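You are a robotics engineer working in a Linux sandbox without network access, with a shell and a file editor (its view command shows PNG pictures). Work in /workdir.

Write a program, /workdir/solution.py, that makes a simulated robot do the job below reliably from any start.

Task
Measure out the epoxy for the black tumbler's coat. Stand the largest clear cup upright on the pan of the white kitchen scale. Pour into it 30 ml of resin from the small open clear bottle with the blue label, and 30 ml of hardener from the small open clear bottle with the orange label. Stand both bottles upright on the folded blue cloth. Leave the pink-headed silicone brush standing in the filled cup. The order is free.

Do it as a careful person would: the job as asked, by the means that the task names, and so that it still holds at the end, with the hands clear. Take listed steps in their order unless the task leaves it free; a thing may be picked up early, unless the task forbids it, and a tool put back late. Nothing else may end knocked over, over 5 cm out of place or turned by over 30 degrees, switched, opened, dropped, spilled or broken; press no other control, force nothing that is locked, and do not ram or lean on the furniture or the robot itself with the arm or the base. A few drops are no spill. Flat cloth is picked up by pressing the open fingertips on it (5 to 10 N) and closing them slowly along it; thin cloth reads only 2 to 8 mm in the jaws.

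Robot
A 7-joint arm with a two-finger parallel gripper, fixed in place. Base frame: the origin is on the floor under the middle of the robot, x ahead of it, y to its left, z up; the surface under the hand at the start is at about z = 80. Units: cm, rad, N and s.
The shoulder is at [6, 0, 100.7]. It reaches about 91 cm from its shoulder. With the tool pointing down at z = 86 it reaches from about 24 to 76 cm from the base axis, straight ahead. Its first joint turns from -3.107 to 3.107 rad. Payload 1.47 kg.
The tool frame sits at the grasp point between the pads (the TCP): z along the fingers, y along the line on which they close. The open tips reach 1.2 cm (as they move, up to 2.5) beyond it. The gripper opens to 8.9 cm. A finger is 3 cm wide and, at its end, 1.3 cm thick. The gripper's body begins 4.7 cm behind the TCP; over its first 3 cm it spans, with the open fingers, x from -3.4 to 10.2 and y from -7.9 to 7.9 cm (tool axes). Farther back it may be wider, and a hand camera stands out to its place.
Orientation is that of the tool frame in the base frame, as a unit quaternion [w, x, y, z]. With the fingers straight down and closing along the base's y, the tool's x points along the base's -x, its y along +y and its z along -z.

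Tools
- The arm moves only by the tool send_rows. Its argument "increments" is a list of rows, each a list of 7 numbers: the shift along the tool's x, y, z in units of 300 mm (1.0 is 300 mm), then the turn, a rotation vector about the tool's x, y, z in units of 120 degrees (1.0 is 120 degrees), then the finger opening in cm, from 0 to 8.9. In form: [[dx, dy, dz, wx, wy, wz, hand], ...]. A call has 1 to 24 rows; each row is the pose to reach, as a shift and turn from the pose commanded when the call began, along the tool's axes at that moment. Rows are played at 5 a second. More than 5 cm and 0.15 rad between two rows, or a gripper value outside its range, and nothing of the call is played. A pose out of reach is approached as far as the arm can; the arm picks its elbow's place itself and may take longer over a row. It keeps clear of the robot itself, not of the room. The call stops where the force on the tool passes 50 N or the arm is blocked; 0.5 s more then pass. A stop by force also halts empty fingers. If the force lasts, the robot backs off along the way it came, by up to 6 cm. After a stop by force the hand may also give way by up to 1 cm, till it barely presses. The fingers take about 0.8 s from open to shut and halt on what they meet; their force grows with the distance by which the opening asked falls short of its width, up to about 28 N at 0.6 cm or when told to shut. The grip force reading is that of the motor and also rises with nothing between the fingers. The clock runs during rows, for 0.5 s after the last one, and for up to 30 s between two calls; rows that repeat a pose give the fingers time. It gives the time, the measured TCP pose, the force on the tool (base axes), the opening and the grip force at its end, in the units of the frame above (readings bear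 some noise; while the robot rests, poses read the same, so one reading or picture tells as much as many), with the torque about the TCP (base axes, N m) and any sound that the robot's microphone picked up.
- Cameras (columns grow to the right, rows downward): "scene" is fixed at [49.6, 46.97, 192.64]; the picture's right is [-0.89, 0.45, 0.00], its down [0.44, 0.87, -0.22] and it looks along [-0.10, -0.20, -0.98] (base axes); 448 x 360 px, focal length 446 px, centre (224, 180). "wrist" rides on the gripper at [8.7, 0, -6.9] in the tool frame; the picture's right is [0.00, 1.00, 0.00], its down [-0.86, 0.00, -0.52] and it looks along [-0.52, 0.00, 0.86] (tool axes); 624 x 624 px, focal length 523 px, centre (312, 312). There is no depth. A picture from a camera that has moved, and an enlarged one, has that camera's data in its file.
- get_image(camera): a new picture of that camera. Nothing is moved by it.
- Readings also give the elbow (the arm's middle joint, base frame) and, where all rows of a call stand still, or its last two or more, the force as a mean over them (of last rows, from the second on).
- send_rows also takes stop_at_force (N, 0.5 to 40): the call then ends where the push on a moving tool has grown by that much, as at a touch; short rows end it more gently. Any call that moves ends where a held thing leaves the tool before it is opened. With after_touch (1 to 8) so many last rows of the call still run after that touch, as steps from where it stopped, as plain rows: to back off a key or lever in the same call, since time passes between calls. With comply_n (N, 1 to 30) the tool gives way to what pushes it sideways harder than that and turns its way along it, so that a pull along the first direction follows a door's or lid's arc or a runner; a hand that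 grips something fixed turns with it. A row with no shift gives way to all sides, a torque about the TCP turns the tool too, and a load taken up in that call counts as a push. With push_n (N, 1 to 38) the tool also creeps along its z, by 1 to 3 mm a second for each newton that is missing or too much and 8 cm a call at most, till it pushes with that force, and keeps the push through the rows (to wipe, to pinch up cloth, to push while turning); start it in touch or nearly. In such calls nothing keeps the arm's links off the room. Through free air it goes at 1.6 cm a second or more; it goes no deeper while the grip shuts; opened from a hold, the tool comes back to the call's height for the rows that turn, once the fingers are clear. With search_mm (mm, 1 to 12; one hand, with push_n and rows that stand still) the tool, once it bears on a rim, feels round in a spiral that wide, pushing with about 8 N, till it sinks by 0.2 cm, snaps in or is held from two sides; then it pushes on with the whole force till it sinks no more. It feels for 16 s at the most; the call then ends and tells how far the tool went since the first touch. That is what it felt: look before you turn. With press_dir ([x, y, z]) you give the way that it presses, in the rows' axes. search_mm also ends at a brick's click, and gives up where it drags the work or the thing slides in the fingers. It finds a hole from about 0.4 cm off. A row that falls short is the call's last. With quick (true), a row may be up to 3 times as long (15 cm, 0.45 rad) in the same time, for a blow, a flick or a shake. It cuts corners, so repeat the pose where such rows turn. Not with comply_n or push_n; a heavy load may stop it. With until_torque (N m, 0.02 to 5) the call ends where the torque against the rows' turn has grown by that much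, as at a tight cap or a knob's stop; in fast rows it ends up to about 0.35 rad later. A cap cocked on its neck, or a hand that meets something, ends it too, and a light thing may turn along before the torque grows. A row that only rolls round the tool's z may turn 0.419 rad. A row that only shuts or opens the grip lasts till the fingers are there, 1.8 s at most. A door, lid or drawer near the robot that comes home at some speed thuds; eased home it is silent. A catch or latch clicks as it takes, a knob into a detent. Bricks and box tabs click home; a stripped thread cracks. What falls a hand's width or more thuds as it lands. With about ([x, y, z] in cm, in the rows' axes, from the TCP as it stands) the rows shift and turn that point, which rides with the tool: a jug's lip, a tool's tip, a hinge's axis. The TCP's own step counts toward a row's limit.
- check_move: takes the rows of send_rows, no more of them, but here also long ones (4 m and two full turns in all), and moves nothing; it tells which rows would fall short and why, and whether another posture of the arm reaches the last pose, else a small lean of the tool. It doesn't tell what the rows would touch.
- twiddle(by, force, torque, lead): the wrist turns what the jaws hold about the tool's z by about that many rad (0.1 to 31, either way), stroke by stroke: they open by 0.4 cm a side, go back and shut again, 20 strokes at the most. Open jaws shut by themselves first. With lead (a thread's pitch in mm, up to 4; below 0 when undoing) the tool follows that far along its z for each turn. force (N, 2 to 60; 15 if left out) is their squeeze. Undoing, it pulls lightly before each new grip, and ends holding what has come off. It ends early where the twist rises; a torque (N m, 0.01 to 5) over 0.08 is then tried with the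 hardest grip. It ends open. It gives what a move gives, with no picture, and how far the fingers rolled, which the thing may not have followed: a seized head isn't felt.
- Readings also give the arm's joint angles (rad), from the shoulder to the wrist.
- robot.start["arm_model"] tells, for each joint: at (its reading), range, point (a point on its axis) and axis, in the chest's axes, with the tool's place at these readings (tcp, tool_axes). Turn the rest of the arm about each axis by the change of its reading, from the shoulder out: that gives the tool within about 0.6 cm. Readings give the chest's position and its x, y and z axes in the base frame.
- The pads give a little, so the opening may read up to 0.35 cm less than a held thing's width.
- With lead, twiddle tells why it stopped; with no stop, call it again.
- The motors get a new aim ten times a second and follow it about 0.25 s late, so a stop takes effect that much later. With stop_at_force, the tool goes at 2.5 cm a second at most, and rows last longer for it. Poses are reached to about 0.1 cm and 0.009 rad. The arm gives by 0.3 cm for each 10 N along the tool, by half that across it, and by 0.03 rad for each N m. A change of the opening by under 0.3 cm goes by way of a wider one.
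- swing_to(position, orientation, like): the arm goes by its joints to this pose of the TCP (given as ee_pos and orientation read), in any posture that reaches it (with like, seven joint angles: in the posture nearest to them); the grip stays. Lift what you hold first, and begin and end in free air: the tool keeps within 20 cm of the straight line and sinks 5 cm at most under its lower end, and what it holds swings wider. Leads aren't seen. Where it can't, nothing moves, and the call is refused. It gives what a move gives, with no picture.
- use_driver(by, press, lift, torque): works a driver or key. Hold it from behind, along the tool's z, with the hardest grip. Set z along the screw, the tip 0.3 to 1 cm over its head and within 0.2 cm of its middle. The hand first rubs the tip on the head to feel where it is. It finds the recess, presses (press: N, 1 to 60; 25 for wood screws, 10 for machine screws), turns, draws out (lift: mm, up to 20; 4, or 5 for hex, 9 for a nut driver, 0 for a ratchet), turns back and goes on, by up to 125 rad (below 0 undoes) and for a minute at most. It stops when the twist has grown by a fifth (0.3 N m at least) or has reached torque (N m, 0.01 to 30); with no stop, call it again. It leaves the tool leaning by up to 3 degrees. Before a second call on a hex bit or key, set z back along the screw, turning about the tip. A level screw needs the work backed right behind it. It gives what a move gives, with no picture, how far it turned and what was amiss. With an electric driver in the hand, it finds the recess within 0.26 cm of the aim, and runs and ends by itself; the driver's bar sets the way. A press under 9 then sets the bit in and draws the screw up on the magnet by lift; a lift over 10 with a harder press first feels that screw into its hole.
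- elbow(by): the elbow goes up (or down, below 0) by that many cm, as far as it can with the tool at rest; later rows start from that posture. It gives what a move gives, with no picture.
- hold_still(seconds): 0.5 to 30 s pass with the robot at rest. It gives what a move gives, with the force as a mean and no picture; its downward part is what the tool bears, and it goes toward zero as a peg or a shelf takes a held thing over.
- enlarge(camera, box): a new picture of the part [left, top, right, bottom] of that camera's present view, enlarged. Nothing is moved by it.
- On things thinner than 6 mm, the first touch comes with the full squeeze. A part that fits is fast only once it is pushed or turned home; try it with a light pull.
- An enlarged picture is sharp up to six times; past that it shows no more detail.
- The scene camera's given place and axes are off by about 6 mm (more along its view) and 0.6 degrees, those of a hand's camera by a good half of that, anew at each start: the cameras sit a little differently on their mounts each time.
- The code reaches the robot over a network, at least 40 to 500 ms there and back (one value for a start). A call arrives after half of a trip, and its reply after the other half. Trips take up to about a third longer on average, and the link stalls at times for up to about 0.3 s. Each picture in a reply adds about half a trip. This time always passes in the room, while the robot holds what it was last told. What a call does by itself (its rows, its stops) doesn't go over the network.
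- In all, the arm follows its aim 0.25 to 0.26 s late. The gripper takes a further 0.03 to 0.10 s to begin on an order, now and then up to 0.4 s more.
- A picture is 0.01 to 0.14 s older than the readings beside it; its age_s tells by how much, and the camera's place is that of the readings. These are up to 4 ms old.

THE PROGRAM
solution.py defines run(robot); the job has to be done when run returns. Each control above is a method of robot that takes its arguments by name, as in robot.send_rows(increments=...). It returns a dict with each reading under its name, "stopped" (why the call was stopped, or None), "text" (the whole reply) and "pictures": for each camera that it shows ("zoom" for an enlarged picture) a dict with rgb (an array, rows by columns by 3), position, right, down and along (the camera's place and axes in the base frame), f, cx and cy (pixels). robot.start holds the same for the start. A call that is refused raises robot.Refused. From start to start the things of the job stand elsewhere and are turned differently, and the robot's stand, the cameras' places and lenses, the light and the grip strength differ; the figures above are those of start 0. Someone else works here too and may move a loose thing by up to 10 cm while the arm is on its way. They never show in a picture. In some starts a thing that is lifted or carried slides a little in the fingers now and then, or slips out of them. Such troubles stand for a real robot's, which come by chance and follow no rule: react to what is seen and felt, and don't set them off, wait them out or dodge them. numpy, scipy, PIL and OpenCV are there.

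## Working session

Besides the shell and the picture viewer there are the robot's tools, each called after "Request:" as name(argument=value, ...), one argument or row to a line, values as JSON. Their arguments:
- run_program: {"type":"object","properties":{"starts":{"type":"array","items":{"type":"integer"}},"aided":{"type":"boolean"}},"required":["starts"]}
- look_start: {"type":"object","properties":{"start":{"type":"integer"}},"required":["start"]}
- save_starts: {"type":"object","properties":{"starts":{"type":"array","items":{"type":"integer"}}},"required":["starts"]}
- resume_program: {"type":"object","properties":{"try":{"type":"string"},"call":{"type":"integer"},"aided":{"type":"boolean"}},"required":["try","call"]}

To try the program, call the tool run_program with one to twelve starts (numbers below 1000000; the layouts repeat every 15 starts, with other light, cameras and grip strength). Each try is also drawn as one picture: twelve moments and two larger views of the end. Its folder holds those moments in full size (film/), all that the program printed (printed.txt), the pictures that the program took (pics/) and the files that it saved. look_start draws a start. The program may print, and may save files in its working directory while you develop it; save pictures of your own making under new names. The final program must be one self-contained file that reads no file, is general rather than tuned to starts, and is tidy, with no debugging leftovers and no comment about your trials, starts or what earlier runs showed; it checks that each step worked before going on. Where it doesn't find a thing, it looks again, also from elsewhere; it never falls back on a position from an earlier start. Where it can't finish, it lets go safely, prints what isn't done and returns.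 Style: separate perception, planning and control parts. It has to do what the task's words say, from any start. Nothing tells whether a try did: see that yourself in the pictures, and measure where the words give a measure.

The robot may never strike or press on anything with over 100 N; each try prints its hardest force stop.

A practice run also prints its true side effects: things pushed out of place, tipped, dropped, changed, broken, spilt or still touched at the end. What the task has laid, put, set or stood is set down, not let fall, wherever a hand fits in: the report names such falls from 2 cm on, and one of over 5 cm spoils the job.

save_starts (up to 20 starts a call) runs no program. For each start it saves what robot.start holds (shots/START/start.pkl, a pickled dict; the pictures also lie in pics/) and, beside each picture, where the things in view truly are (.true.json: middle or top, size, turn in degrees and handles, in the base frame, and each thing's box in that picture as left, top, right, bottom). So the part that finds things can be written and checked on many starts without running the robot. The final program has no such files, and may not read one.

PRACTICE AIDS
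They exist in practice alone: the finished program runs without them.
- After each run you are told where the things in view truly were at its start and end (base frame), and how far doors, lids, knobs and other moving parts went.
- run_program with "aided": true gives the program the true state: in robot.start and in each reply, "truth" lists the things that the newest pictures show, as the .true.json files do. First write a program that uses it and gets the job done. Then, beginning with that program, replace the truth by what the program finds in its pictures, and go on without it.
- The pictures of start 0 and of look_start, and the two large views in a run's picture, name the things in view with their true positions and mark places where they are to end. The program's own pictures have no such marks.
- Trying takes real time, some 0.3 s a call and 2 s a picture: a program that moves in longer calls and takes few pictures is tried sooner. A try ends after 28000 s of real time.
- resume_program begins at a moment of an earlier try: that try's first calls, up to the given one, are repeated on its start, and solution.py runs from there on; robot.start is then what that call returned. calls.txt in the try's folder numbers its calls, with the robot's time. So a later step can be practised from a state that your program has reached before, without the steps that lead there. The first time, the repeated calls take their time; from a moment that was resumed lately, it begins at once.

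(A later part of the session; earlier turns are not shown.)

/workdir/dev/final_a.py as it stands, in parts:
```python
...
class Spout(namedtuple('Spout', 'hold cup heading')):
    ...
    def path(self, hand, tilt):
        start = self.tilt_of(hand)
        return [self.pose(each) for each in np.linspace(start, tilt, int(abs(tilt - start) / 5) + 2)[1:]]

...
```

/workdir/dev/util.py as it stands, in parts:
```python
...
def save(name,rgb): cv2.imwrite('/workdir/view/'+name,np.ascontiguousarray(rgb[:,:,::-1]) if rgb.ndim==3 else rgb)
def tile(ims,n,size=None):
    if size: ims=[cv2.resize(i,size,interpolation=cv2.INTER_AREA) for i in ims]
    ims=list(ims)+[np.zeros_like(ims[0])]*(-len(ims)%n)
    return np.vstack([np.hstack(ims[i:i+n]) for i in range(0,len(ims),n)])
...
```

```bash
cd /workdir; cat dev/src/1_perception.py
```

```text
# ======================================================================================
# Perception
# ======================================================================================

Sighting = namedtuple('Sighting', 'place heading score tilt', defaults=[0.0])
# How a thing sits in the hand: a point of it in the tool frame, and the hand's pitch that has it as it stood.
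Hold = namedtuple('Hold', 'point pitch')


def remounted(eye, axes, mount):
    """A camera's place and axes after a shift and a turn on its mount, both in its own axes."""
    return eye + mount[:3] @ axes, turn(mount[3:]).T @ axes


class View:
    """A picture with its camera. Its layers are log ratios, which hardly depend on the light."""

    def __init__(self, picture, mount=np.zeros(6)):
        axes = np.array([picture[k] for k in ('right', 'down', 'along')], float)
        self.eye, self.axes = remounted(np.array(picture['position'], float), axes, mount)
        self.focal = float(picture['f'])
        self.centre = np.array([picture['cx'], picture['cy']], float) - 0.5
        log = np.log(np.asarray(picture['rgb'], np.float32) + 8)
        light = log.mean(2)
        red, green, blue = np.moveaxis(log - np.median(log[light >= np.percentile(light, 60)], 0), 2, 0)
        self.grey = (red + green + blue) / 3
        self.colours = {'blue': blue - red,
                        'orange': 1.6 * np.minimum(red - green, green - blue + 0.1),
                        'pink': np.minimum(red - green, 2.5 * (blue - green)),
                        'green': green - (red + blue) / 2}
        self.lit = cv2.erode((self.grey > -0.75).astype(np.float32), np.ones((7, 7)))

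    def project(self, points):
        local = (np.asarray(points, float) - self.eye) @ self.axes.T
        return self.centre + self.focal * local[..., :2] / np.maximum(local[..., 2:], 1e-3)

    def on_plane(self, pixel, z):
        ray = np.append((np.asarray(pixel, float) - self.centre) / self.focal, 1) @ self.axes
        return self.eye + ray * (z - self.eye[2]) / min(ray[2], -1e-3)

    def sample(self, layer, points, outside=np.nan):
        """The layer's values where a two-dimensional array of points is seen."""
        pixels = np.clip(self.project(points), -9, 9999).astype(np.float32)
        return cv2.remap(layer, pixels[..., 0], pixels[..., 1], cv2.INTER_LINEAR, borderValue=float(outside))

    def aim(self, z):
        """The point of the plane z that the picture's middle shows."""
        return self.on_plane(self.centre, z)


def flat_grid(centre, half, resolution, heading=np.pi / 2):
    """Points of a level patch as seen from above, with the heading pointing to its top."""
    xs, ys = (np.arange(-round(h * resolution), round(h * resolution) + 1) / resolution
              for h in np.broadcast_to(half, 2))
    return centre + xs[None, :, None] * level(heading - np.pi / 2) - ys[:, None, None] * level(heading)


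def polar_grid(centre, radii, count=48):
    angles = np.arange(count) * 2 * np.pi / count
    return centre + np.stack([np.cos(angles), np.sin(angles), 0 * angles], 1)[:, None] * radii[None, :, None]


def ring_kernel(inner, outer, resolution, reach):
    x, y = flat_grid(np.zeros(3), reach, resolution)[..., :2].transpose(2, 0, 1)
    radius = np.hypot(x, y)
    kernel = np.clip(np.minimum(radius - inner if inner else 9, outer - radius) * resolution + 0.5, 0, 1)
    return (kernel / kernel.sum()).astype(np.float32), np.arctan2(y, x)


def peaks(score, least, spacing, count=6):
    """The (row, column) of the highest local maxima."""
    size = 2 * int(spacing) + 1
    rows, columns = np.nonzero((score >= cv2.dilate(score, np.ones((size, size)))) & (score > least))
    order = np.argsort(-score[rows, columns])[:count]
    return list(zip(rows[order], columns[order]))


def fit_circle(points, guess):
    """Centre, radius and the distances of the points from the circle; strays have little say."""
    def misses(x):
        return np.hypot(*(points[:, :2] - x[:2]).T) - x[2]
    fit = least_squares(misses, [guess[0], guess[1], np.median(misses([guess[0], guess[1], 0]))],
                        loss='cauchy', f_scale=0.04)
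    return at_height(fit.x, guess[2]), fit.x[2], np.abs(fit.fun)


def blobs(mask, grid, resolution):
    """The points of each connected patch of a mask, with its area."""
    count, labels, stats, _ = cv2.connectedComponentsWithStats(mask.astype(np.uint8))
    return [(grid[labels == k], stats[k, cv2.CC_STAT_AREA] / resolution ** 2)
            for k in range(1, count) if stats[k, cv2.CC_STAT_AREA] > 2 * resolution ** 2]


def bounding_box(points):
    """Middle, length, width and heading of the length of the smallest rectangle round level points."""
    middle, (a, b), angle = cv2.minAreaRect(points[:, :2].astype(np.float32))
    return at_height(middle, points[0, 2]), max(a, b), min(a, b), deg(angle) + (np.pi / 2 if b > a else 0)


def find_bottles(view, colour, floor, around, half):
    """Upright bottles, found by the neck ring that has their label's colour."""
    resolution, layer = 8, view.colours[colour]
    grid = flat_grid(at_height(around, floor + RING_HEIGHT), half, resolution)
    patch = np.clip(view.sample(layer, grid, 0), 0, 0.9)
    band, inside, outside = (cv2.filter2D(patch, -1, ring_kernel(a, b, resolution, 2.2)[0])
                             for a, b in ((RING_INNER, RING_OUTER), (0, 0.9), (1.7, 2.1)))
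    found = []
    for peak in peaks(band - (inside + outside) / 2, 0.1, resolution):
        centre, radii = grid[peak], np.arange(0.75, 1.9, 0.025)
        for _ in range(2):
            rays = polar_grid(centre, radii)
            profile = np.nan_to_num(view.sample(layer, rays))
            rise = profile - np.maximum(profile[:, :4].mean(1), profile[:, -4:].mean(1))[:, None]
            seen = (rise.max(1) > 0.15) & (profile.max(1) > 0.35)
            if seen.mean() < 0.45:
                break
            weight = np.maximum(rise - 0.4 * rise.max(1, keepdims=True), 0)[seen][..., None]
            centre, radius, misses = fit_circle((rays[seen] * weight).sum(1) / weight.sum(1), centre)
        else:
            share = np.sum(misses < 0.08) / len(seen)
            if share > 0.42 and abs(radius - (RING_INNER + RING_OUTER) / 2) < 0.13:
                found.append(Sighting(at_height(centre, floor), 0.0, share))
    return found


def circle_score(view, grid, radius, resolution):
    """For each grid point, the share of a circle round it along which the picture has an edge."""
    patch = cv2.GaussianBlur(view.sample(view.grey, grid, 0), (0, 0), 0.8)
    valid = cv2.erode(view.sample(view.lit, grid, 0), np.ones((5, 5)))
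    gx, gy = (cv2.Sobel(patch, -1, *order) / 8 for order in ((1, 0), (0, 1)))
    weight = valid / (gx * gx + gy * gy + 0.005 ** 2)
    kernel, angle = ring_kernel(radius - 0.17, radius + 0.17, resolution, radius + 0.4)
    return (cv2.filter2D((gx * gx - gy * gy) * weight, -1, kernel * np.cos(2 * angle).astype(np.float32))
            - cv2.filter2D(2 * gx * gy * weight, -1, kernel * np.sin(2 * angle).astype(np.float32)))


def circle_edges(view, centre, radius, reach):
    """Points across a circle, ray by ray, and how sharply the picture bends at each."""
    rays = polar_grid(centre, radius + np.arange(-reach - 0.12, reach + 0.13, 0.02), 288)
    profile, lit = (cv2.blur(view.sample(layer, rays, 0), (3, 8))[::8] for layer in (view.grey, view.lit))
    bend = np.abs(profile[:, 6:-6] - (profile[:, :-12] + profile[:, 12:]) / 2)
    bend *= np.minimum(lit[:, :-12], lit[:, 12:]) > 0.99
    return rays[::8, 6:-6], bend


def circle_share(view, centre, radius):
    """The share of a circle along which its edge stands out from what is near it."""
    _, edge = circle_edges(view, centre, radius, 0.9)
    middle = edge.shape[1] // 2
    on = edge[:, middle - 5:middle + 6].max(1)
    off = np.percentile(np.delete(edge, np.s_[middle - 14:middle + 15], 1), 80, axis=1)
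    return float(np.mean(on > np.maximum(2.2 * off, 0.006)))


def find_cups(view, shape, floor, around, half, empty=True):
    """Upright clear cups of one size, found by the circles of the rim and, if empty, the floor."""
    resolution = 8
    grid = flat_grid(at_height(around, floor + shape.height), half, resolution)
    rim = circle_score(view, grid, shape.rim, resolution)
    base = circle_score(view, grid - UP * (shape.height - CUP_FLOOR), shape.floor, resolution)
    score = 0.7 * rim + 0.3 * cv2.dilate(base, np.ones((3, 3)))
    found = []
    for peak in peaks(np.where(rim > 0.15, score, 0).astype(np.float32), 0.17, 2 * resolution):
        rays, edge = circle_edges(view, grid[peak], shape.rim, 0.25)
        points = rays[np.arange(len(rays)), edge.argmax(1)][edge.max(1) > 0.006]
        if len(points) < len(rays) / 2:
            continue
        centre, radius, _ = fit_circle(points, grid[peak])
        top = circle_share(view, centre, radius)
        bottom = circle_share(view, at_height(centre, floor + CUP_FLOOR), shape.floor) if empty else top - 0.25
        if abs(radius - shape.rim) < 0.22 and top > 0.5 and bottom > 0.35:
            found.append(Sighting(at_height(centre, floor), 0.0, (2 * top + bottom) / 3))
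    return found


def cup_frame(cup):
    """The middle of the large cup's foot, and the turn that took it from upright to how it is."""
    R, half = turn(level(cup.heading + np.pi / 2) * cup.tilt), LARGE_CUP.height / 2
    middle = max((LARGE_CUP.floor + 0.15) * np.sin(cup.tilt) + half * np.cos(cup.tilt),
                 (LARGE_CUP.rim + 0.07) * np.sin(cup.tilt) - half * np.cos(cup.tilt))
    return Pose(cup.place + middle * UP - half * R[:, 2], R)


def edge_directions(view, blur):
    """Two layers that hold the direction of the picture's edges as a doubled angle, whatever their strength."""
    gx, gy = (cv2.Sobel(cv2.GaussianBlur(view.grey, (0, 0), 1.2), -1, *order) / 8 for order in ((1, 0), (0, 1)))
    weight = view.lit / (gx * gx + gy * gy + 0.006 ** 2)
    return [cv2.GaussianBlur(layer * weight, (0, 0), blur) for layer in (gy * gy - gx * gx, -2 * gx * gy)]


def lying_score(view, edges, places, heading, tilt):
    """For each place, how well the edges run along the rim, foot and both sides of a cup lying there."""
    foot, R = cup_frame(Sighting(places[:, None], heading, 0.0, tilt))
    side = np.cross(R[:, 2], foot - view.eye)
    side /= np.linalg.norm(side, axis=2, keepdims=True)
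    top = np.cross(side, R[:, 2])

    def wall(share, angle):
        radius = LARGE_CUP.floor + 0.05 + share * (LARGE_CUP.rim - LARGE_CUP.floor)
        return foot + share * LARGE_CUP.height * R[:, 2] + radius * (np.cos(angle) * side + np.sin(angle) * top)

    def match(points):
        stroke = np.diff(view.project(points), axis=1)
        double = 2 * np.arctan2(stroke[..., 1], stroke[..., 0])
        first, second = (view.sample(layer, (points[:, 1:] + points[:, :-1]) / 2, 0) for layer in edges)
        return np.mean(first * np.cos(double) + second * np.sin(double), axis=1)

    around, along = np.linspace(0, 2 * np.pi, 19)[:, None], np.linspace(0, 1, 7)[:, None]
    parts = [match(wall(*part)) for part in ((1, around), (along, 0), (along, np.pi), (0, around))]
    return (np.mean(parts, 0) + np.min(parts[:3], 0)) / 2


def find_lying_cups(view, around, half):
    """The large cup on its side, flat or propped up: the place under its middle, its mouth's heading and its tilt."""
    dots_per_cm = view.focal / np.linalg.norm(around - view.eye)
    grid, turns = flat_grid(around, half, 1.5), list(product(deg(np.arange(0, 360, 12)), deg([72, 85])))
    rough, fair, fine = (edge_directions(view, max(blur * dots_per_cm, 1)) for blur in (0.3, 0.15, 0.04))
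    scores = np.array([lying_score(view, rough, grid.reshape(-1, 3), *each) for each in turns], np.float32)
    scores = scores.reshape(-1, *grid.shape[:2])
    found = []
    for peak in peaks(scores.max(0), 0.08, 2, 5):
        heading, tilt = turns[scores.argmax(0)[peak]]
        cup = Sighting(grid[peak], heading, 0.0, tilt)
        for edges, step, pace in ((fair, 0.3, deg(3)), (fair, 0.2, deg(2)), (fine, 0.06, deg(1))):
            places = flat_grid(cup.place, 4 * step, 1 / step).reshape(-1, 3)
            for heading, tilt in product(cup.heading + pace * np.arange(-3, 4), cup.tilt + pace * np.arange(-4, 5, 2)):
                fits = lying_score(view, edges, places, heading, tilt)
                if fits.max() > cup.score:
                    cup = Sighting(places[fits.argmax()], heading, fits.max(), tilt)
        found.append(cup)
    return [cup for cup in found if cup.score > 0.5]


def within(points, middle, heading, size):
    """Which of the points lie in a level rectangle of this width and length."""
    offsets = (points - middle) @ np.column_stack([level(heading - np.pi / 2), level(heading)])
    return np.all(np.abs(offsets) < np.asarray(size) / 2, axis=-1)


def cloth_pieces(view, around, half):
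    """The points and areas of what is in sight of the blue cloth, which things before it may cut up; largest first."""
    resolution = 4
    grid = flat_grid(at_height(around, CLOTH_Z), half, resolution)
    mask = (view.sample(view.colours['blue'], grid, 0) > 0.6).astype(np.uint8)
    pieces = blobs(cv2.morphologyEx(mask, cv2.MORPH_OPEN, np.ones((5, 5))), grid, resolution)
    pieces.sort(key=lambda piece: -piece[1])
    return pieces if pieces and pieces[0][1] > 45 else []


def find_cloths(view, around, half):
    """The folded cloth; the score is the share of it that the parts in sight span."""
    pieces = cloth_pieces(view, around, half)
    near = [points for points, area in pieces if area > 8 and apart(points.mean(0), pieces[0][0].mean(0)) < 13]
    for points in (np.vstack(near), near[0]) if near else ():
        middle, length, _, heading = bounding_box(points)
        if length < CLOTH_SIDE + 3:
            span = cv2.contourArea(cv2.convexHull(points[:, :2].astype(np.float32)))
            return [Sighting(middle, heading, span / CLOTH_SIDE ** 2)]
    return []


def shows_cloth_moved(view, cloth):
    """Whether a good piece of the cloth is seen outside its known outline."""
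    return any(area * np.mean(~within(points, cloth.place, cloth.heading, CLOTH_SIDE + 3)) > 15
               for points, area in cloth_pieces(view, cloth.place, 22)[:1])


def find_brushes(view, floor, around, half):
    """The lying brush: the place of its tip, and the heading from the handle to the tip."""
    resolution = 10
    grid = flat_grid(at_height(around, floor + BRUSH_AXIS + 0.2), half, resolution)
    found = []
    for points, area in blobs(view.sample(view.colours['pink'], grid, 0) > 0.3, grid, resolution):
        middle, length, width, axis = bounding_box(points)
        if abs(length - HEAD_LENGTH) > 0.8 or not 0.9 < width < HEAD_WIDTH + 0.6 or area < 0.7 * length * width:
            continue
        ridges = []
        for heading in np.add.outer([axis, axis + np.pi], deg(np.arange(-9, 9.1, 0.5))).ravel():
            strip = flat_grid(at_height(middle, floor + BRUSH_AXIS) - 7.5 * level(heading), (1, 5), 10, heading)
            across = np.nan_to_num(view.sample(view.grey, strip))
            ridge = across[:, 8:13].mean(1) - (across[:, 3:6].min(1) + across[:, 15:18].min(1)) / 2
            ridges.append((float(np.clip(ridge, -0.3, 0.3).mean()), heading))
        score, heading = max(ridges)
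        if score > 0.06:
            found.append(Sighting(at_height(middle + level(heading) * HEAD_LENGTH / 2, floor), heading, score))
    return found


def display_greenness(view, button, heading):
    """How much greener the display would be than its frame, if the scale had this heading."""
    display = at_height(button, PAN_Z) - BUTTON_OFFSET * level(heading - np.pi / 2)
    half = np.array(DISPLAY_SIZE) / 2
    inner, outer = (view.sample(view.colours['green'], flat_grid(display, size, 8, heading), 0).mean()
                    for size in (half, half + 0.5))
    return (inner - outer) / (1 - np.prod(half) / np.prod(half + 0.5))


def find_scales(view, around, half):
    """The scale: the middle of its pan, and the heading from the display to the pan."""
    resolution = 6
    grid = flat_grid(at_height(around, BUTTON_Z), half, resolution)
    patch = np.clip(view.sample(view.grey, grid, -1), -1, 0.3)
    disc, halo = (cv2.filter2D(patch, -1, ring_kernel(a, b, resolution, 1.7)[0]) for a, b in ((0, 0.85), (1.1, 1.5)))
    found = []
    for peak in peaks(halo - disc, 0.3, resolution, 10):
        rays = polar_grid(grid[peak], np.arange(0.6, 1.3, 0.02))
        slope = np.diff(cv2.blur(np.nan_to_num(view.sample(view.grey, rays)), (5, 1)), axis=1)
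        button, radius, misses = fit_circle(rays[np.arange(len(rays)), slope.argmax(1)], grid[peak])
        if abs(radius - BUTTON_RADIUS) > 0.15 or np.mean(misses < 0.1) < 0.7:
            continue
        greenness = partial(display_greenness, view, button)
        heading = max(deg(np.arange(0, 360, 5)), key=greenness)
        heading = max(heading + deg(np.arange(-4, 4.1, 0.5)), key=greenness)
        pan = button - BUTTON_OFFSET * level(heading - np.pi / 2) + PAN_OFFSET * level(heading)
        scale = Sighting(at_height(pan, PAN_Z), heading, 0.0)
        likeness = display_text(view, scale)[1] if 0.02 < greenness(heading) < 0.15 else 0.0
        if likeness > 0.55:
            found.append(scale._replace(score=likeness))
    return found


def button_of(scale):
    return at_height(display_of(scale) + BUTTON_OFFSET * level(scale.heading - np.pi / 2), BUTTON_Z)


def display_of(scale):
    return scale.place - PAN_OFFSET * level(scale.heading)


def fit_mount(looks):
    """The camera's error on its mount, from (view, scale) pairs that should all show the scale in one place."""
    def misses(x):
        rows = [x[:3] / 0.25, x[3:6] / deg(0.35)]
        for view, scale in looks:
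            eye, axes = remounted(view.eye, view.axes, x[:6])
            marks = np.array([button_of(scale), display_of(scale)])
            rays = (marks - view.eye) @ view.axes.T @ axes
            button, display = eye + rays * (marks[:, 2:] - eye[2]) / rays[:, 2:]
            rows += [(button[:2] - x[6:8]) / 0.025, [np.cross(level(x[8]), button - display)[2] / 0.04]]
        return np.concatenate(rows)
    scale = looks[0][1]
    fit = least_squares(misses, [0, 0, 0, 0, 0, 0, *button_of(scale)[:2], scale.heading - np.pi / 2])
    return fit.x[:6] if np.abs(fit.fun[6:]).max() < 5 else None
```

```bash
cd /workdir; cat dev/src/2_reading.py; cat dev/log.py dev/build.py dev/lg.sh dev/sum.sh dev/util.py; cat /tmp/v.py /tmp/w.py
```

```text
# The display's type face: 22 rows of 16 dots, in a cell of 1.2 by 1.65 cm.
GLYPHS = {
    '0': '000007e01ff03ff83c7c3c3c783c783e783e781e781e781e781e783e783e783c3c3c3c7c3ff81ff00fe00000',
    '1': '000003e00fe01fe03fe039e021e001e001e001e001e001e001e001e001e001e001e001e03ffe3ffe3ffe0000',
    '2': '000007e01ff83ffc3e3c7c3e381e003e003c007c00f801f003e007c00f801f003e003c007ffe7ffe7ffe0000',
    '3': '000007e01ff83ffc7c7c783c383c003c003c01f803f003f003fc003c001e001e781e7c3e7ffc3ffc1ff00180',
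    '4': '000000f800f801f803f803f807f80f780e781e783c7838787878707cffffffff7fff00780078007800380000',
    '5': '00003ffc3ffc3ffc3c003c003c003c003ff03ffc3ffc7c3e001e001e001e001e781e7c3e3ffc1ff80ff00000',
    '6': '000003e00ff81ffc3e3c3c1c3c00780078407bf87ffc7f7c7c3e781e781e781e3c1e3c3e1ffc1ffc07f00080',
    '7': '00007ffe7ffe7ffe003e003c0038007800f000f001e001e003c003c007c0078007800f800f800f000f000000',
    '8': '000007f01ffc3ffc3c3e3c1e3c1e3c1e3e3c1ffc0ff81ffc3e3e3c1e781f781f7c1f7c1e3e7e1ffc0ff80000',
    '9': '00000fe01ff03ff87c7c783c783e781e781e783e7c3e3ffe3ffe0fde001e001c183c7c7c3ff81ff00fe00000',
    'g': '0f8e1ffe3ffe3c3e7c1e781e781e781e781e781e781e7c1e3e3e3ffe1fde031e001e181e3c3e3ffc1ff803e0',
}
DOT, GLYPH_PITCH, TEXT_RESOLUTION, TEXT_HALF = 0.075, 1.22, 20, np.array([2.8, 1.1])


def without_shading(patch):
    return patch - cv2.GaussianBlur(patch, (0, 0), 0.25 * TEXT_RESOLUTION)


@lru_cache(maxsize=None)
def text_template(grams):
    """The display's text for this weight, dark on light, with its shading removed."""
    digits = str(grams)
    size = 0.927 if len(digits) > 2 else 1.0
    left = -(len(digits) + 0.62) * GLYPH_PITCH / 2
    cells = [(digit, left + k * GLYPH_PITCH, -0.24) for k, digit in enumerate(digits)]
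    cells.append(('g', left + (len(digits) + 0.5) * GLYPH_PITCH, 0.18))
    x, y = flat_grid(np.zeros(3), TEXT_HALF, TEXT_RESOLUTION)[..., :2].astype(np.float32).transpose(2, 0, 1)
    ink = np.zeros_like(x)
    for glyph, across, down in cells:
        dots = np.unpackbits(np.frombuffer(bytes.fromhex(GLYPHS[glyph]), np.uint8)).reshape(22, 16)
        ink += cv2.remap(dots.astype(np.float32), (x / size - across) / DOT + 7.5,
                         (-y / size - down) / DOT + 10.5, cv2.INTER_LINEAR)
    return without_shading(-cv2.GaussianBlur(ink, (0, 0), 0.9))


def display_text(view, scale):
    """The weight whose text is most like the display's, that likeness, and its lead over similar texts."""
    grid = flat_grid(display_of(scale), TEXT_HALF + 0.8, TEXT_RESOLUTION, scale.heading)
    patch = without_shading(cv2.GaussianBlur(view.sample(view.grey, grid, 0), (0, 0), 0.6))
    limit = np.percentile(np.abs(patch), 96)
    patch = np.clip(patch, -limit, limit)
    matches = [cv2.minMaxLoc(cv2.matchTemplate(patch, text_template(grams), cv2.TM_CCOEFF_NORMED))[1::2]
               for grams in range(200)]
    best, *rivals = sorted(range(200), key=lambda grams: -matches[grams][0])[:12]
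    likeness, (column, row) = matches[best]
    template = text_template(best)
    text = patch[row:row + template.shape[0], column:column + template.shape[1]]
    gain = max(np.sum(text * template) / np.sum(template ** 2), 1e-6)
    differences = [template - text_template(rival) for rival in rivals]
    lead = min(1 + 2 * np.sum((text / gain - template) * each) / np.sum(each ** 2) for each in differences)
    return best, likeness, lead


def read_display(view, scale):
    """The grams that the scale shows, or None where the text is not clear enough."""
    grams, likeness, lead = display_text(view, scale)
    return grams if likeness > 0.75 and lead > 0.35 else None


def slant_of(ring):
    """The pitch of a held bottle whose axis runs through the TCP and this middle of its neck ring."""
    return np.arctan2(-ring[2], ring[0])


def fit_ring(eye, rays):
    """Centre and pitch of the neck ring whose outline the rays graze, and the share of them that do."""
    def misses(x, pitch):
        axis = np.array([np.cos(pitch), 0, -np.sin(pitch)])
        offsets = [eye - edge for edge in x[:3] + np.outer(RING_EDGES, axis)]
        outer, bottom, top = (np.linalg.norm(offset - rays * (offset @ axis / (rays @ axis))[:, None], axis=1)
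                              for offset in offsets)
        return np.maximum(outer - RING_OUTER, LIP_RADIUS - np.maximum(bottom, top))
    middle = rays.mean(0)
    guess = eye + middle * RING_OUTER / np.percentile(np.linalg.norm(rays - middle, axis=1), 75)
    rough = least_squares(lambda x: misses(x, slant_of(x)), guess, loss='soft_l1', f_scale=0.03).x
    fit = least_squares(lambda x: misses(x, x[3]) - x[4], [*rough, slant_of(rough), 0], loss='cauchy', f_scale=0.02)
    return fit.x[:3], fit.x[3], np.mean(np.abs(fit.fun) < 0.025)


def held_bottle(view, colour, hand):
    """How a bottle sits in the hand, or None. Its neck ring is a cone, so the ring's hole shifts as it tilts."""
    layer = cv2.GaussianBlur(view.colours[colour], (0, 0), 1.2)
    strongest = cv2.dilate(cv2.GaussianBlur(layer, (0, 0), 2), np.ones((21, 21)))
    mask = layer > np.maximum(0.45 * strongest, 0.2)
    _, labels, stats, _ = cv2.connectedComponentsWithStats(mask.astype(np.uint8))
    for k in np.nonzero(stats[1:, cv2.CC_STAT_AREA] > 3500)[0] + 1:
        outlines = cv2.findContours((labels == k).astype(np.uint8), cv2.RETR_LIST, cv2.CHAIN_APPROX_NONE)[0]
        pixels = np.vstack(outlines)[::4, 0]
        pixels = pixels[np.all((pixels > 1) & (pixels < np.array(labels.shape[::-1]) - 2), 1)]
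        if len(pixels) > 120:
            rays = np.column_stack([(pixels - view.centre) / view.focal, np.ones(len(pixels))]) @ view.axes
            centre, pitch, share = fit_ring((view.eye - hand.p) @ hand.R, rays @ hand.R)
            if share > 0.7 and 0 < centre[0] < 7 and abs(centre[1]) < 0.9 and abs(pitch - slant_of(centre)) < deg(11):
                return Hold(centre * [1, 0, 1], pitch)
    return None


def held_head(view, hand):
    """The rear end of a held brush's head in the tool frame, judged by its width, or None."""
    count, labels, stats, _ = cv2.connectedComponentsWithStats((view.colours['pink'] > 0.3).astype(np.uint8))
    if count < 2 or stats[1:, cv2.CC_STAT_AREA].max() < 1500:
        return None
    mask = labels == 1 + stats[1:, cv2.CC_STAT_AREA].argmax()
    rear = np.nonzero(mask.sum(1) > 15)[0].max()
    width = mask[max(0, rear - 70):rear].sum(1).max()
    pixel = np.array([np.nonzero(mask[rear])[0].mean(), rear])
    ray = np.append((pixel - view.centre) / view.focal, 1) @ view.axes
    head = (view.eye + ray * view.focal * HEAD_WIDTH / width - hand.p) @ hand.R
    return head if abs(head[1]) < 2 and np.linalg.norm(head) < 14 else None


def shows_pink(view, place, radius):
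    """Whether a piece of the brush's head is seen within a level circle."""
    spots = flat_grid(place, radius, 10)
    inside = np.linalg.norm(spots - place, axis=2) < radius
    return np.sum(inside & (view.sample(view.colours['pink'], spots, 0) > 0.15)) > 60


class World:
    """Where the things were last seen."""

    def __init__(self):
        self.things = {}
        self.lost = set()
        self.small_cups = []
        self.cup_may_lie = False
        self.mount = np.zeros(6)
        self.scene_mount = np.zeros(6)

    def lies_on(self, name, place, margin=0.0):
        """Whether a place is on the scale or the cloth, at least the margin inside its outline."""
        if name not in self.things:
            return False
        middle, heading = self.things[name][:2]
        size = (CLOTH_SIDE, CLOTH_SIDE)
        if name == 'scale':
            middle, size = middle - SCALE_OFFSET * level(heading), SCALE_SIZE
        return bool(within(place, middle, heading, np.array(size) - 2 * margin))

    def floor_at(self, place):
        return PAN_Z if self.lies_on('scale', place) else CLOTH_Z if self.lies_on('cloth', place) else TABLE_Z

    def on_any_floor(self, find):
        """What a finder shows on the table, the pan and the cloth."""
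        return [one for floor in (TABLE_Z, PAN_Z, CLOTH_Z) for one in find(floor) if self.floor_at(one.place) == floor]

    def sightings(self, view, name):
        around = view.aim(TABLE_Z + 6)
        half = min(35.0, 0.9 * np.linalg.norm(around - view.eye))
        if name == 'scale':
            return find_scales(view, around, half)
        if name == 'cloth':
            return find_cloths(view, around, half + 5)
        if name == 'brush':
            return self.on_any_floor(lambda floor: find_brushes(view, floor, around, half))
        if name in LABELS:
            return self.on_any_floor(lambda floor: find_bottles(view, LABELS[name], floor, around, half))
        found = self.on_any_floor(lambda floor: find_cups(view, LARGE_CUP, floor, around, half, floor != PAN_Z))
        if not found and self.cup_may_lie:
            found = find_lying_cups(view, at_height(around, TABLE_Z), min(half, 18))
            for base in self.things.keys() & {'scale', 'cloth'}:
                found += find_lying_cups(view, self.things[base].place, 5)
        return found

    def believes(self, name, sighting):
        """A sighting far from a thing's last place counts only if it is the better one or the thing is lost."""
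        known = self.things.get(name)
        return (known is None or name in self.lost or apart(sighting.place, known.place) < 15
                or sighting.score > known.score)

    def update(self, view, names):
        """Look for these things in a view; gives the names of those that it shows whole."""
        seen = set()
        for name in names:
            believed = [one for one in self.sightings(view, name) if self.believes(name, one)]
            best = max(believed, key=lambda one: one.score, default=None)
            if best is None:
                continue
            if name != 'cloth' or best.score > 0.8:
                seen.add(name)
            if name in seen or name in self.lost:
                self.things[name] = best
            if name == 'cup':
                self.cup_may_lie = best.tilt > 0
        self.lost -= seen
        return seen

    def align_scene(self, view):
        """Shift the fixed camera so that it shows the cloth where the hand's camera does."""
        cloth = self.things['cloth']
        for seen in find_cloths(view, cloth.place, 22):
            if seen.score > 0.88 and apart(seen.place, cloth.place) < 3.5:
                self.scene_mount[:3] = view.axes @ (cloth.place - seen.place)

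    def note_small_cups(self, view):
        for cup in find_cups(view, SMALL_CUP, TABLE_Z, view.aim(TABLE_Z + 6), 30):
            others = [self.things[name].place for name in ('cup', *LABELS) if name in self.things]
            if cup.score > 0.6 and all(apart(cup.place, other) > 5 for other in others):
                self.small_cups = [old for old in self.small_cups if apart(old, cup.place) > 4] + [cup.place]

    def obstacles(self, but):
        """Upright cylinders (place, radius, top) round the tall things other than the named one."""
        found = [(place, SMALL_CUP.rim, TABLE_Z + SMALL_CUP.height) for place in self.small_cups]
        for name, (place, *_) in self.things.items():
            if name == 'cup' and name != but:
                found.append((place, LARGE_CUP.rim, place[2] + LARGE_CUP.height))
            elif name in LABELS and name != but:
                found.append((place, BOTTLE_RADIUS, place[2] + SHOULDER_HEIGHT))
                found.append((place, RING_OUTER, place[2] + BOTTLE_HEIGHT))
        return found
# ---- dev logging (never in the final file)
import time as _time, json as _json, traceback as _tb
np.set_printoptions(precision=2,suppress=True,linewidth=200)
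_LOG=open('log.txt','w'); _TN={'cup':'large mixing cup','resin':'fast resin bottle','hardener':'fast hardener bottle','cloth':'folded cleaning cloth','scale':'kitchen scale pan','brush':'silicone brush'}
_truth={}; _n=[0]
def L(*a): print(*a,file=_LOG,flush=True)
class _Robot:
    def __init__(s,r): s._r=r; s.start=r.start; s.Refused=r.Refused
    def __getattr__(s,k):
        f=getattr(s._r,k)
        def g(**kw):
            _n[0]+=1
            try: r=f(**kw)
            except s.Refused as e: L(f'  #{_n[0]} {k} REFUSED',e); raise
            t=r.get('truth')
            if t:
                if isinstance(t,dict): t=t.get('things',t)
                for x in t:
                    o=_truth.get(x['name']); c=lambda y: np.array(y.get('centre',y.get('top')),float)
                    if o and x['name'] in (*_TN.values(),'kitchen scale') and np.linalg.norm(c(o)-c(x))>0.6: L('    TRUE',x['name'],c(o),'->',c(x),x.get('yaw'),x.get('tilt'))
                    _truth[x['name']]=x
            if k in('send_rows','swing_to','hold_still','elbow'):
                L(f"  #{_n[0]} {k[:5]} n={len(kw.get('increments',[]))} t={r['time_s']} p={r['ee_pos']} o={r['opening']} F={r['wrist_force']} q={np.array(r['joint angles'])}",r['stopped'] or '',r.get('sound') or '',*[f'SHORT {v}' for kk,v in r.items() if kk.startswith('out of reach')],'ELB',r.get('elbow',[0,0,0])[2])
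            elif k=='check_move' and r.get('would fall short'): L(f'  #{_n[0]} check',str(r.get('would fall short'))[:200])
            elif k=='get_image': L(f'  #{_n[0]} image',kw['camera'])
            return r
        return g
_hb=held_bottle
def held_bottle(v,c,h):
    r=_hb(v,c,h); L('    ring',r and (r.point,round(np.degrees(r.pitch),1))); return r
def _wrap(cls,name,show=True):
    f=getattr(cls,name)
    def g(self,*a,**k):
        L('>',name,*[x for x in a if isinstance(x,(str,int,float))])
        r=f(self,*a,**k)
        if show and r is not None: L('<',name,r if not isinstance(r,Approach) else (r.pose.p,round(np.degrees(swerve_of(r.pose))),round(r.cost,2)))
        return r
    setattr(cls,name,g)
for _m in 'calibrate weigh choose take lift set_down make_safe cup_is_on_pan move_cup bottle_is_on_cloth take_bottle come_to_cup read_tilted stand_on_cloth brush_is_in_cup brush_hold move_brush search drift doubt'.split():
    if hasattr(Job,_m): _wrap(Job,_m)
_upd=World.update
def _update(self,view,names):
    t0=_time.process_time(); seen=_upd(self,view,names); o=[]
    for n in seen:
        s=self.things[n]; x=_truth.get(_TN[n]); e=''
        if x:
            c=np.array(x.get('centre',x.get('top')),float)
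            if n=='brush': c=c+7.75*level(deg(x['yaw']+90))
            e=f' err={apart(c,s.place):.2f}'
        o.append(f'{n} {s.place} s={s.score:.2f}{e}')
    L('    saw',' | '.join(o),'' if len(names)>2 else f'(of {names})',f'{_time.process_time()-t0:.1f}s'); return seen
World.update=_update
_fm=fit_mount
def fit_mount(looks):
    m=_fm(looks); L('MOUNT',len(looks),m is not None and (m[:3],np.degrees(m[3:]))); return m
_learn=Dose.learn
def _l(self,tilt,shown):
    _learn(self,tilt,shown); L(f'POUR tilt={tilt:.1f} shown={shown} poured={self.poured} onset={self.onset:.1f} unseen={self.unseen:.1f}')
Dose.learn=_l
_run=run
def run(robot):
    try: _run(_Robot(robot))
    except Exception: L(_tb.format_exc()); print(_tb.format_exc()[-700:])
import sys,glob
s=''.join(open(f).read() for f in sorted(glob.glob('/workdir/dev/src/[0-9]_*.py')))
for extra in sys.argv[1:]: s+='\n\n'+open(f'/workdir/dev/{extra}.py').read()
open('/workdir/solution.py','w').write(s)
compile(s,'solution.py','exec'); print(len(s.splitlines()),'lines')
#!/bin/bash
# lg.sh RUN FROMPATTERN N
grep -v -E "check " /workdir/runs/$1/log.txt | awk -v p="$2" '$0~p{f=1} f' | cut -c1-${4:-170} | sed -e 's/ q=\[[^]]*\]*//' -e 's/np.float64//g' -e 's/array//g' | head -$3
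#!/bin/bash
for r in "$@"; do echo -n "$(basename $r): "; grep -h -E "^POUR|> take (resin|hardener)|hold_ n=0" $r/log.txt | sed -e 's/POUR tilt=//' -e 's/ shown=[0-9]* poured=/:/' -e 's/ onset=[0-9.]*//' -e 's/ unseen=0.0//' -e 's/> take \(.\).*/\1/' -e 's/.*hold_ n=0.*/WAIT/' | tr '\n' ' ' | cut -c1-260; echo -n "     brush: "; grep -A60 "> take brush" $r/log.txt | grep -E "TRUE silicone" | awk '{print $NF}' | head -9 | tr '\n' ' '; grep -h -E "^< brush_hold" $r/log.txt | sed -E 's/.*pitch=(np.float64\()?([0-9.]*).*/\2/' | awk '{printf "p%.0f ",$1*57.3}'; echo -n " searches $(grep -c '^> search' $r/log.txt) doubts $(grep -c '^> doubt' $r/log.txt) reads $(grep -c '^> read_tilted' $r/log.txt)"; echo; done
import json, cv2, numpy as np, pickle, glob, os
def load(path):
    path=path.replace('.png','').replace('.json','')
    d=json.load(open(path+'.json'))
    for k in('position','right','down','along'): d[k]=np.array(d[k],float)
    d['rgb']=cv2.imread(path+'.png')[:,:,::-1].copy()
    return d
def save(name,rgb): cv2.imwrite('/workdir/view/'+name,np.ascontiguousarray(rgb[:,:,::-1]) if rgb.ndim==3 else rgb)
def tile(ims,n,size=None):
    if size: ims=[cv2.resize(i,size,interpolation=cv2.INTER_AREA) for i in ims]
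    ims=list(ims)+[np.zeros_like(ims[0])]*(-len(ims)%n)
    return np.vstack([np.hstack(ims[i:i+n]) for i in range(0,len(ims),n)])
def proj(pic,P):
    d=np.asarray(P,float)-pic['position']; z=d@pic['along']
    return np.stack([pic['cx']+pic['f']*(d@pic['right'])/z,pic['cy']+pic['f']*(d@pic['down'])/z],-1)
def back(pic,u,v,z):
    d=pic['along']+pic['right']*(u-pic['cx'])/pic['f']+pic['down']*(v-pic['cy'])/pic['f']
    return pic['position']+d*(z-pic['position'][2])/d[2]
def rect(pic,o,ex,ey,w,h,res,interp=cv2.INTER_LINEAR):
    """plane patch centred at o, ex to the right, ey downwards"""
    W,H=int(round(w*res)),int(round(h*res))
    X,Y=np.meshgrid((np.arange(W)-(W-1)/2)/res,(np.arange(H)-(H-1)/2)/res)
    uv=proj(pic,np.asarray(o)+X[...,None]*np.asarray(ex)+Y[...,None]*np.asarray(ey)).astype(np.float32)-0.5
    return cv2.remap(pic['rgb'],uv[...,0],uv[...,1],interp)
import sys,glob,cv2,numpy as np
sys.path.insert(0,'/workdir/dev'); from util import *
A=[];B=[]
for s in range(300,312):
    d=f'/workdir/runs/039_start{s}'
    w=sorted(glob.glob(d+'/pics/*_wrist.png'))[-1]
    im=cv2.resize(cv2.imread(w)[:,:,::-1].copy(),(380,380),interpolation=cv2.INTER_AREA); cv2.putText(im,str(s),(5,22),0,0.7,(255,0,0),2); A.append(im)
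    f=sorted(glob.glob(d+'/film/*'))
    im=cv2.imread([x for x in f if x.endswith('png')][11] if len(f)>11 else f[-1])[:,:,::-1].copy(); cv2.putText(im,str(s),(5,22),0,0.7,(255,0,0),2); B.append(cv2.resize(im,(448,360)))
save('fin_w.png',tile(A,4)); save('fin_s.png',tile(B,4))
import sys,glob,cv2,numpy as np,re
sys.path.insert(0,'/workdir/dev'); from util import *
rows=[]
for d in sys.argv[1:]:
    c=[l.split() for l in open(d+'/calls.txt') if l[0].isdigit()]
    fs=[f for f in sorted(glob.glob(d+'/pics/*.png')) if '/000_' not in f]
    ev=[i for i in range(1,len(c)) if c[i][-1]=='hold_still' and c[i-1][-1]!='get_image']
    print(d,[c[i] for i in ev],len(fs),sum(x[-1]=='get_image' for x in c))
    for i in ev:
        k=sum(x[-1]=='get_image' for x in c[:i])
        for f in fs[k-4:k]+fs[k+3:k+5]:
            im=cv2.resize(cv2.imread(f)[:,:,::-1].copy(),(250,250),interpolation=cv2.INTER_AREA); cv2.putText(im,d[-3:]+':'+f.split('/')[-1][:3],(5,18),0,0.55,(255,0,0),2); rows.append(im)
save('ev.png',tile(rows,6))
```

```bash
cd /workdir; ls runs/040_start313 runs/040_start313/pics | head -60; ls runs/040_start313/film; cat dev/exp6.py; cat dev/ed.py
```

```text
runs/040_start313:
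calls.txt
film
film.png
pics
printed.txt
solution.py

runs/040_start313/pics:
000_scene.json
000_scene.png
000_wrist.json
000_wrist.png
002_wrist.json
002_wrist.png
005_wrist.json
005_wrist.png
007_wrist.json
007_wrist.png
010_wrist.json
010_wrist.png
014_wrist.json
014_wrist.png
019_wrist.json
019_wrist.png
023_wrist.json
023_wrist.png
026_wrist.json
026_wrist.png
030_wrist.json
030_wrist.png
034_wrist.json
034_wrist.png
037_wrist.json
037_wrist.png
041_wrist.json
041_wrist.png
044_wrist.json
044_wrist.png
047_wrist.json
047_wrist.png
051_wrist.json
051_wrist.png
053_wrist.json
053_wrist.png
062_wrist.json
062_wrist.png
076_wrist.json
076_wrist.png
080_wrist.json
080_wrist.png
084_wrist.json
084_wrist.png
088_wrist.json
088_wrist.png
093_wrist.json
093_wrist.png
096_wrist.json
096_wrist.png
098_wrist.json
00_0s.png
01_27s.png
02_67s.png
03_93s.png
04_133s.png
05_169s.png
06_235s.png
07_298s.png
08_396s.png
09_491s.png
10_646s.png
11_706s.png
def _run(robot):
    job=Job(robot); a=job.arm; a.order=0
    sp=Spout(Hold(np.array([4.05,0,-2.24]),0.522),np.array([46.8,39.36,81.8]),1.2604)
    def show(s): print(s,np.array(a.reply['joint angles']),'tilt %.1f'%sp.tilt_of(a.pose),a.reply['elbow'],a.pose.p)
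    def up():
        a.reply=robot.elbow(by=30); show('  elbow')
    show('start'); up(); up()
    a.move(sp.pose(0)); show('0'); up()
    for t in (15,30,45,60,75):
        a.follow(sp.path(a.pose,t)); show(t)
    for t in (60,45,30,15,0):
        a.follow(sp.path(a.pose,t)); show(t)
    print('with elbow')
    for t in (15,30,45,60,75,60,45,30,15,0):
        a.follow(sp.path(a.pose,t)); show(t); up()
def sub(p,old,new,cnt=1):
    s=open(p).read(); assert s.count(old)>=1,(p,old); open(p,'w').write(s.replace(old,new,cnt))
def between(p,a,b,new):
    s=open(p).read(); i=s.index(a); j=s.index(b,i) if b else len(s); open(p,'w').write(s[:i]+new+s[j:])
H,P,R,PL,C,J=[f'/workdir/dev/src/{n}.py' for n in '0_head 1_perception 2_reading 3_planning 4_control 5_job'.split()]
```

```bash
cd /workdir; cat > dev/fin.py <<'E'
import sys,glob,cv2,numpy as np
sys.path.insert(0,'/workdir/dev'); from util import *
A=[];B=[]
for d in sorted(glob.glob(f'/workdir/runs/{sys.argv[1]}_start*')):
    s=d.split('start')[-1]
    w=sorted(glob.glob(d+'/pics/*_wrist.png'),key=lambda f:int(f.split('/')[-1].split('_')[0]))[-1]
    im=cv2.resize(cv2.imread(w)[:,:,::-1].copy(),(380,380),interpolation=cv2.INTER_AREA); cv2.putText(im,str(s),(5,22),0,0.7,(255,0,0),2); A.append(im)
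    f=sorted(glob.glob(d+'/film/*.png'))
    im=cv2.imread(f[11] if len(f)>11 else f[-1])[:,:,::-1].copy(); cv2.putText(im,str(s),(5,22),0,0.7,(255,0,0),2); B.append(cv2.resize(im,(448,360)))
save('fin_w.png',tile(A,4)); save('fin_s.png',tile(B,4))
E
python3 dev/fin.py 040; cat runs/040_start313/printed.txt
```

```text
Setback: the brush is not in the fingers
Setback: stopped in row 3: the held thing left the tool; the commanded pose is now the measured one
Setback: the brush is not to be seen
Setback: the brush is not to be seen
Poured: 31 g of resin, 30 g of hardener
Not done: stand the brush in the cup
```

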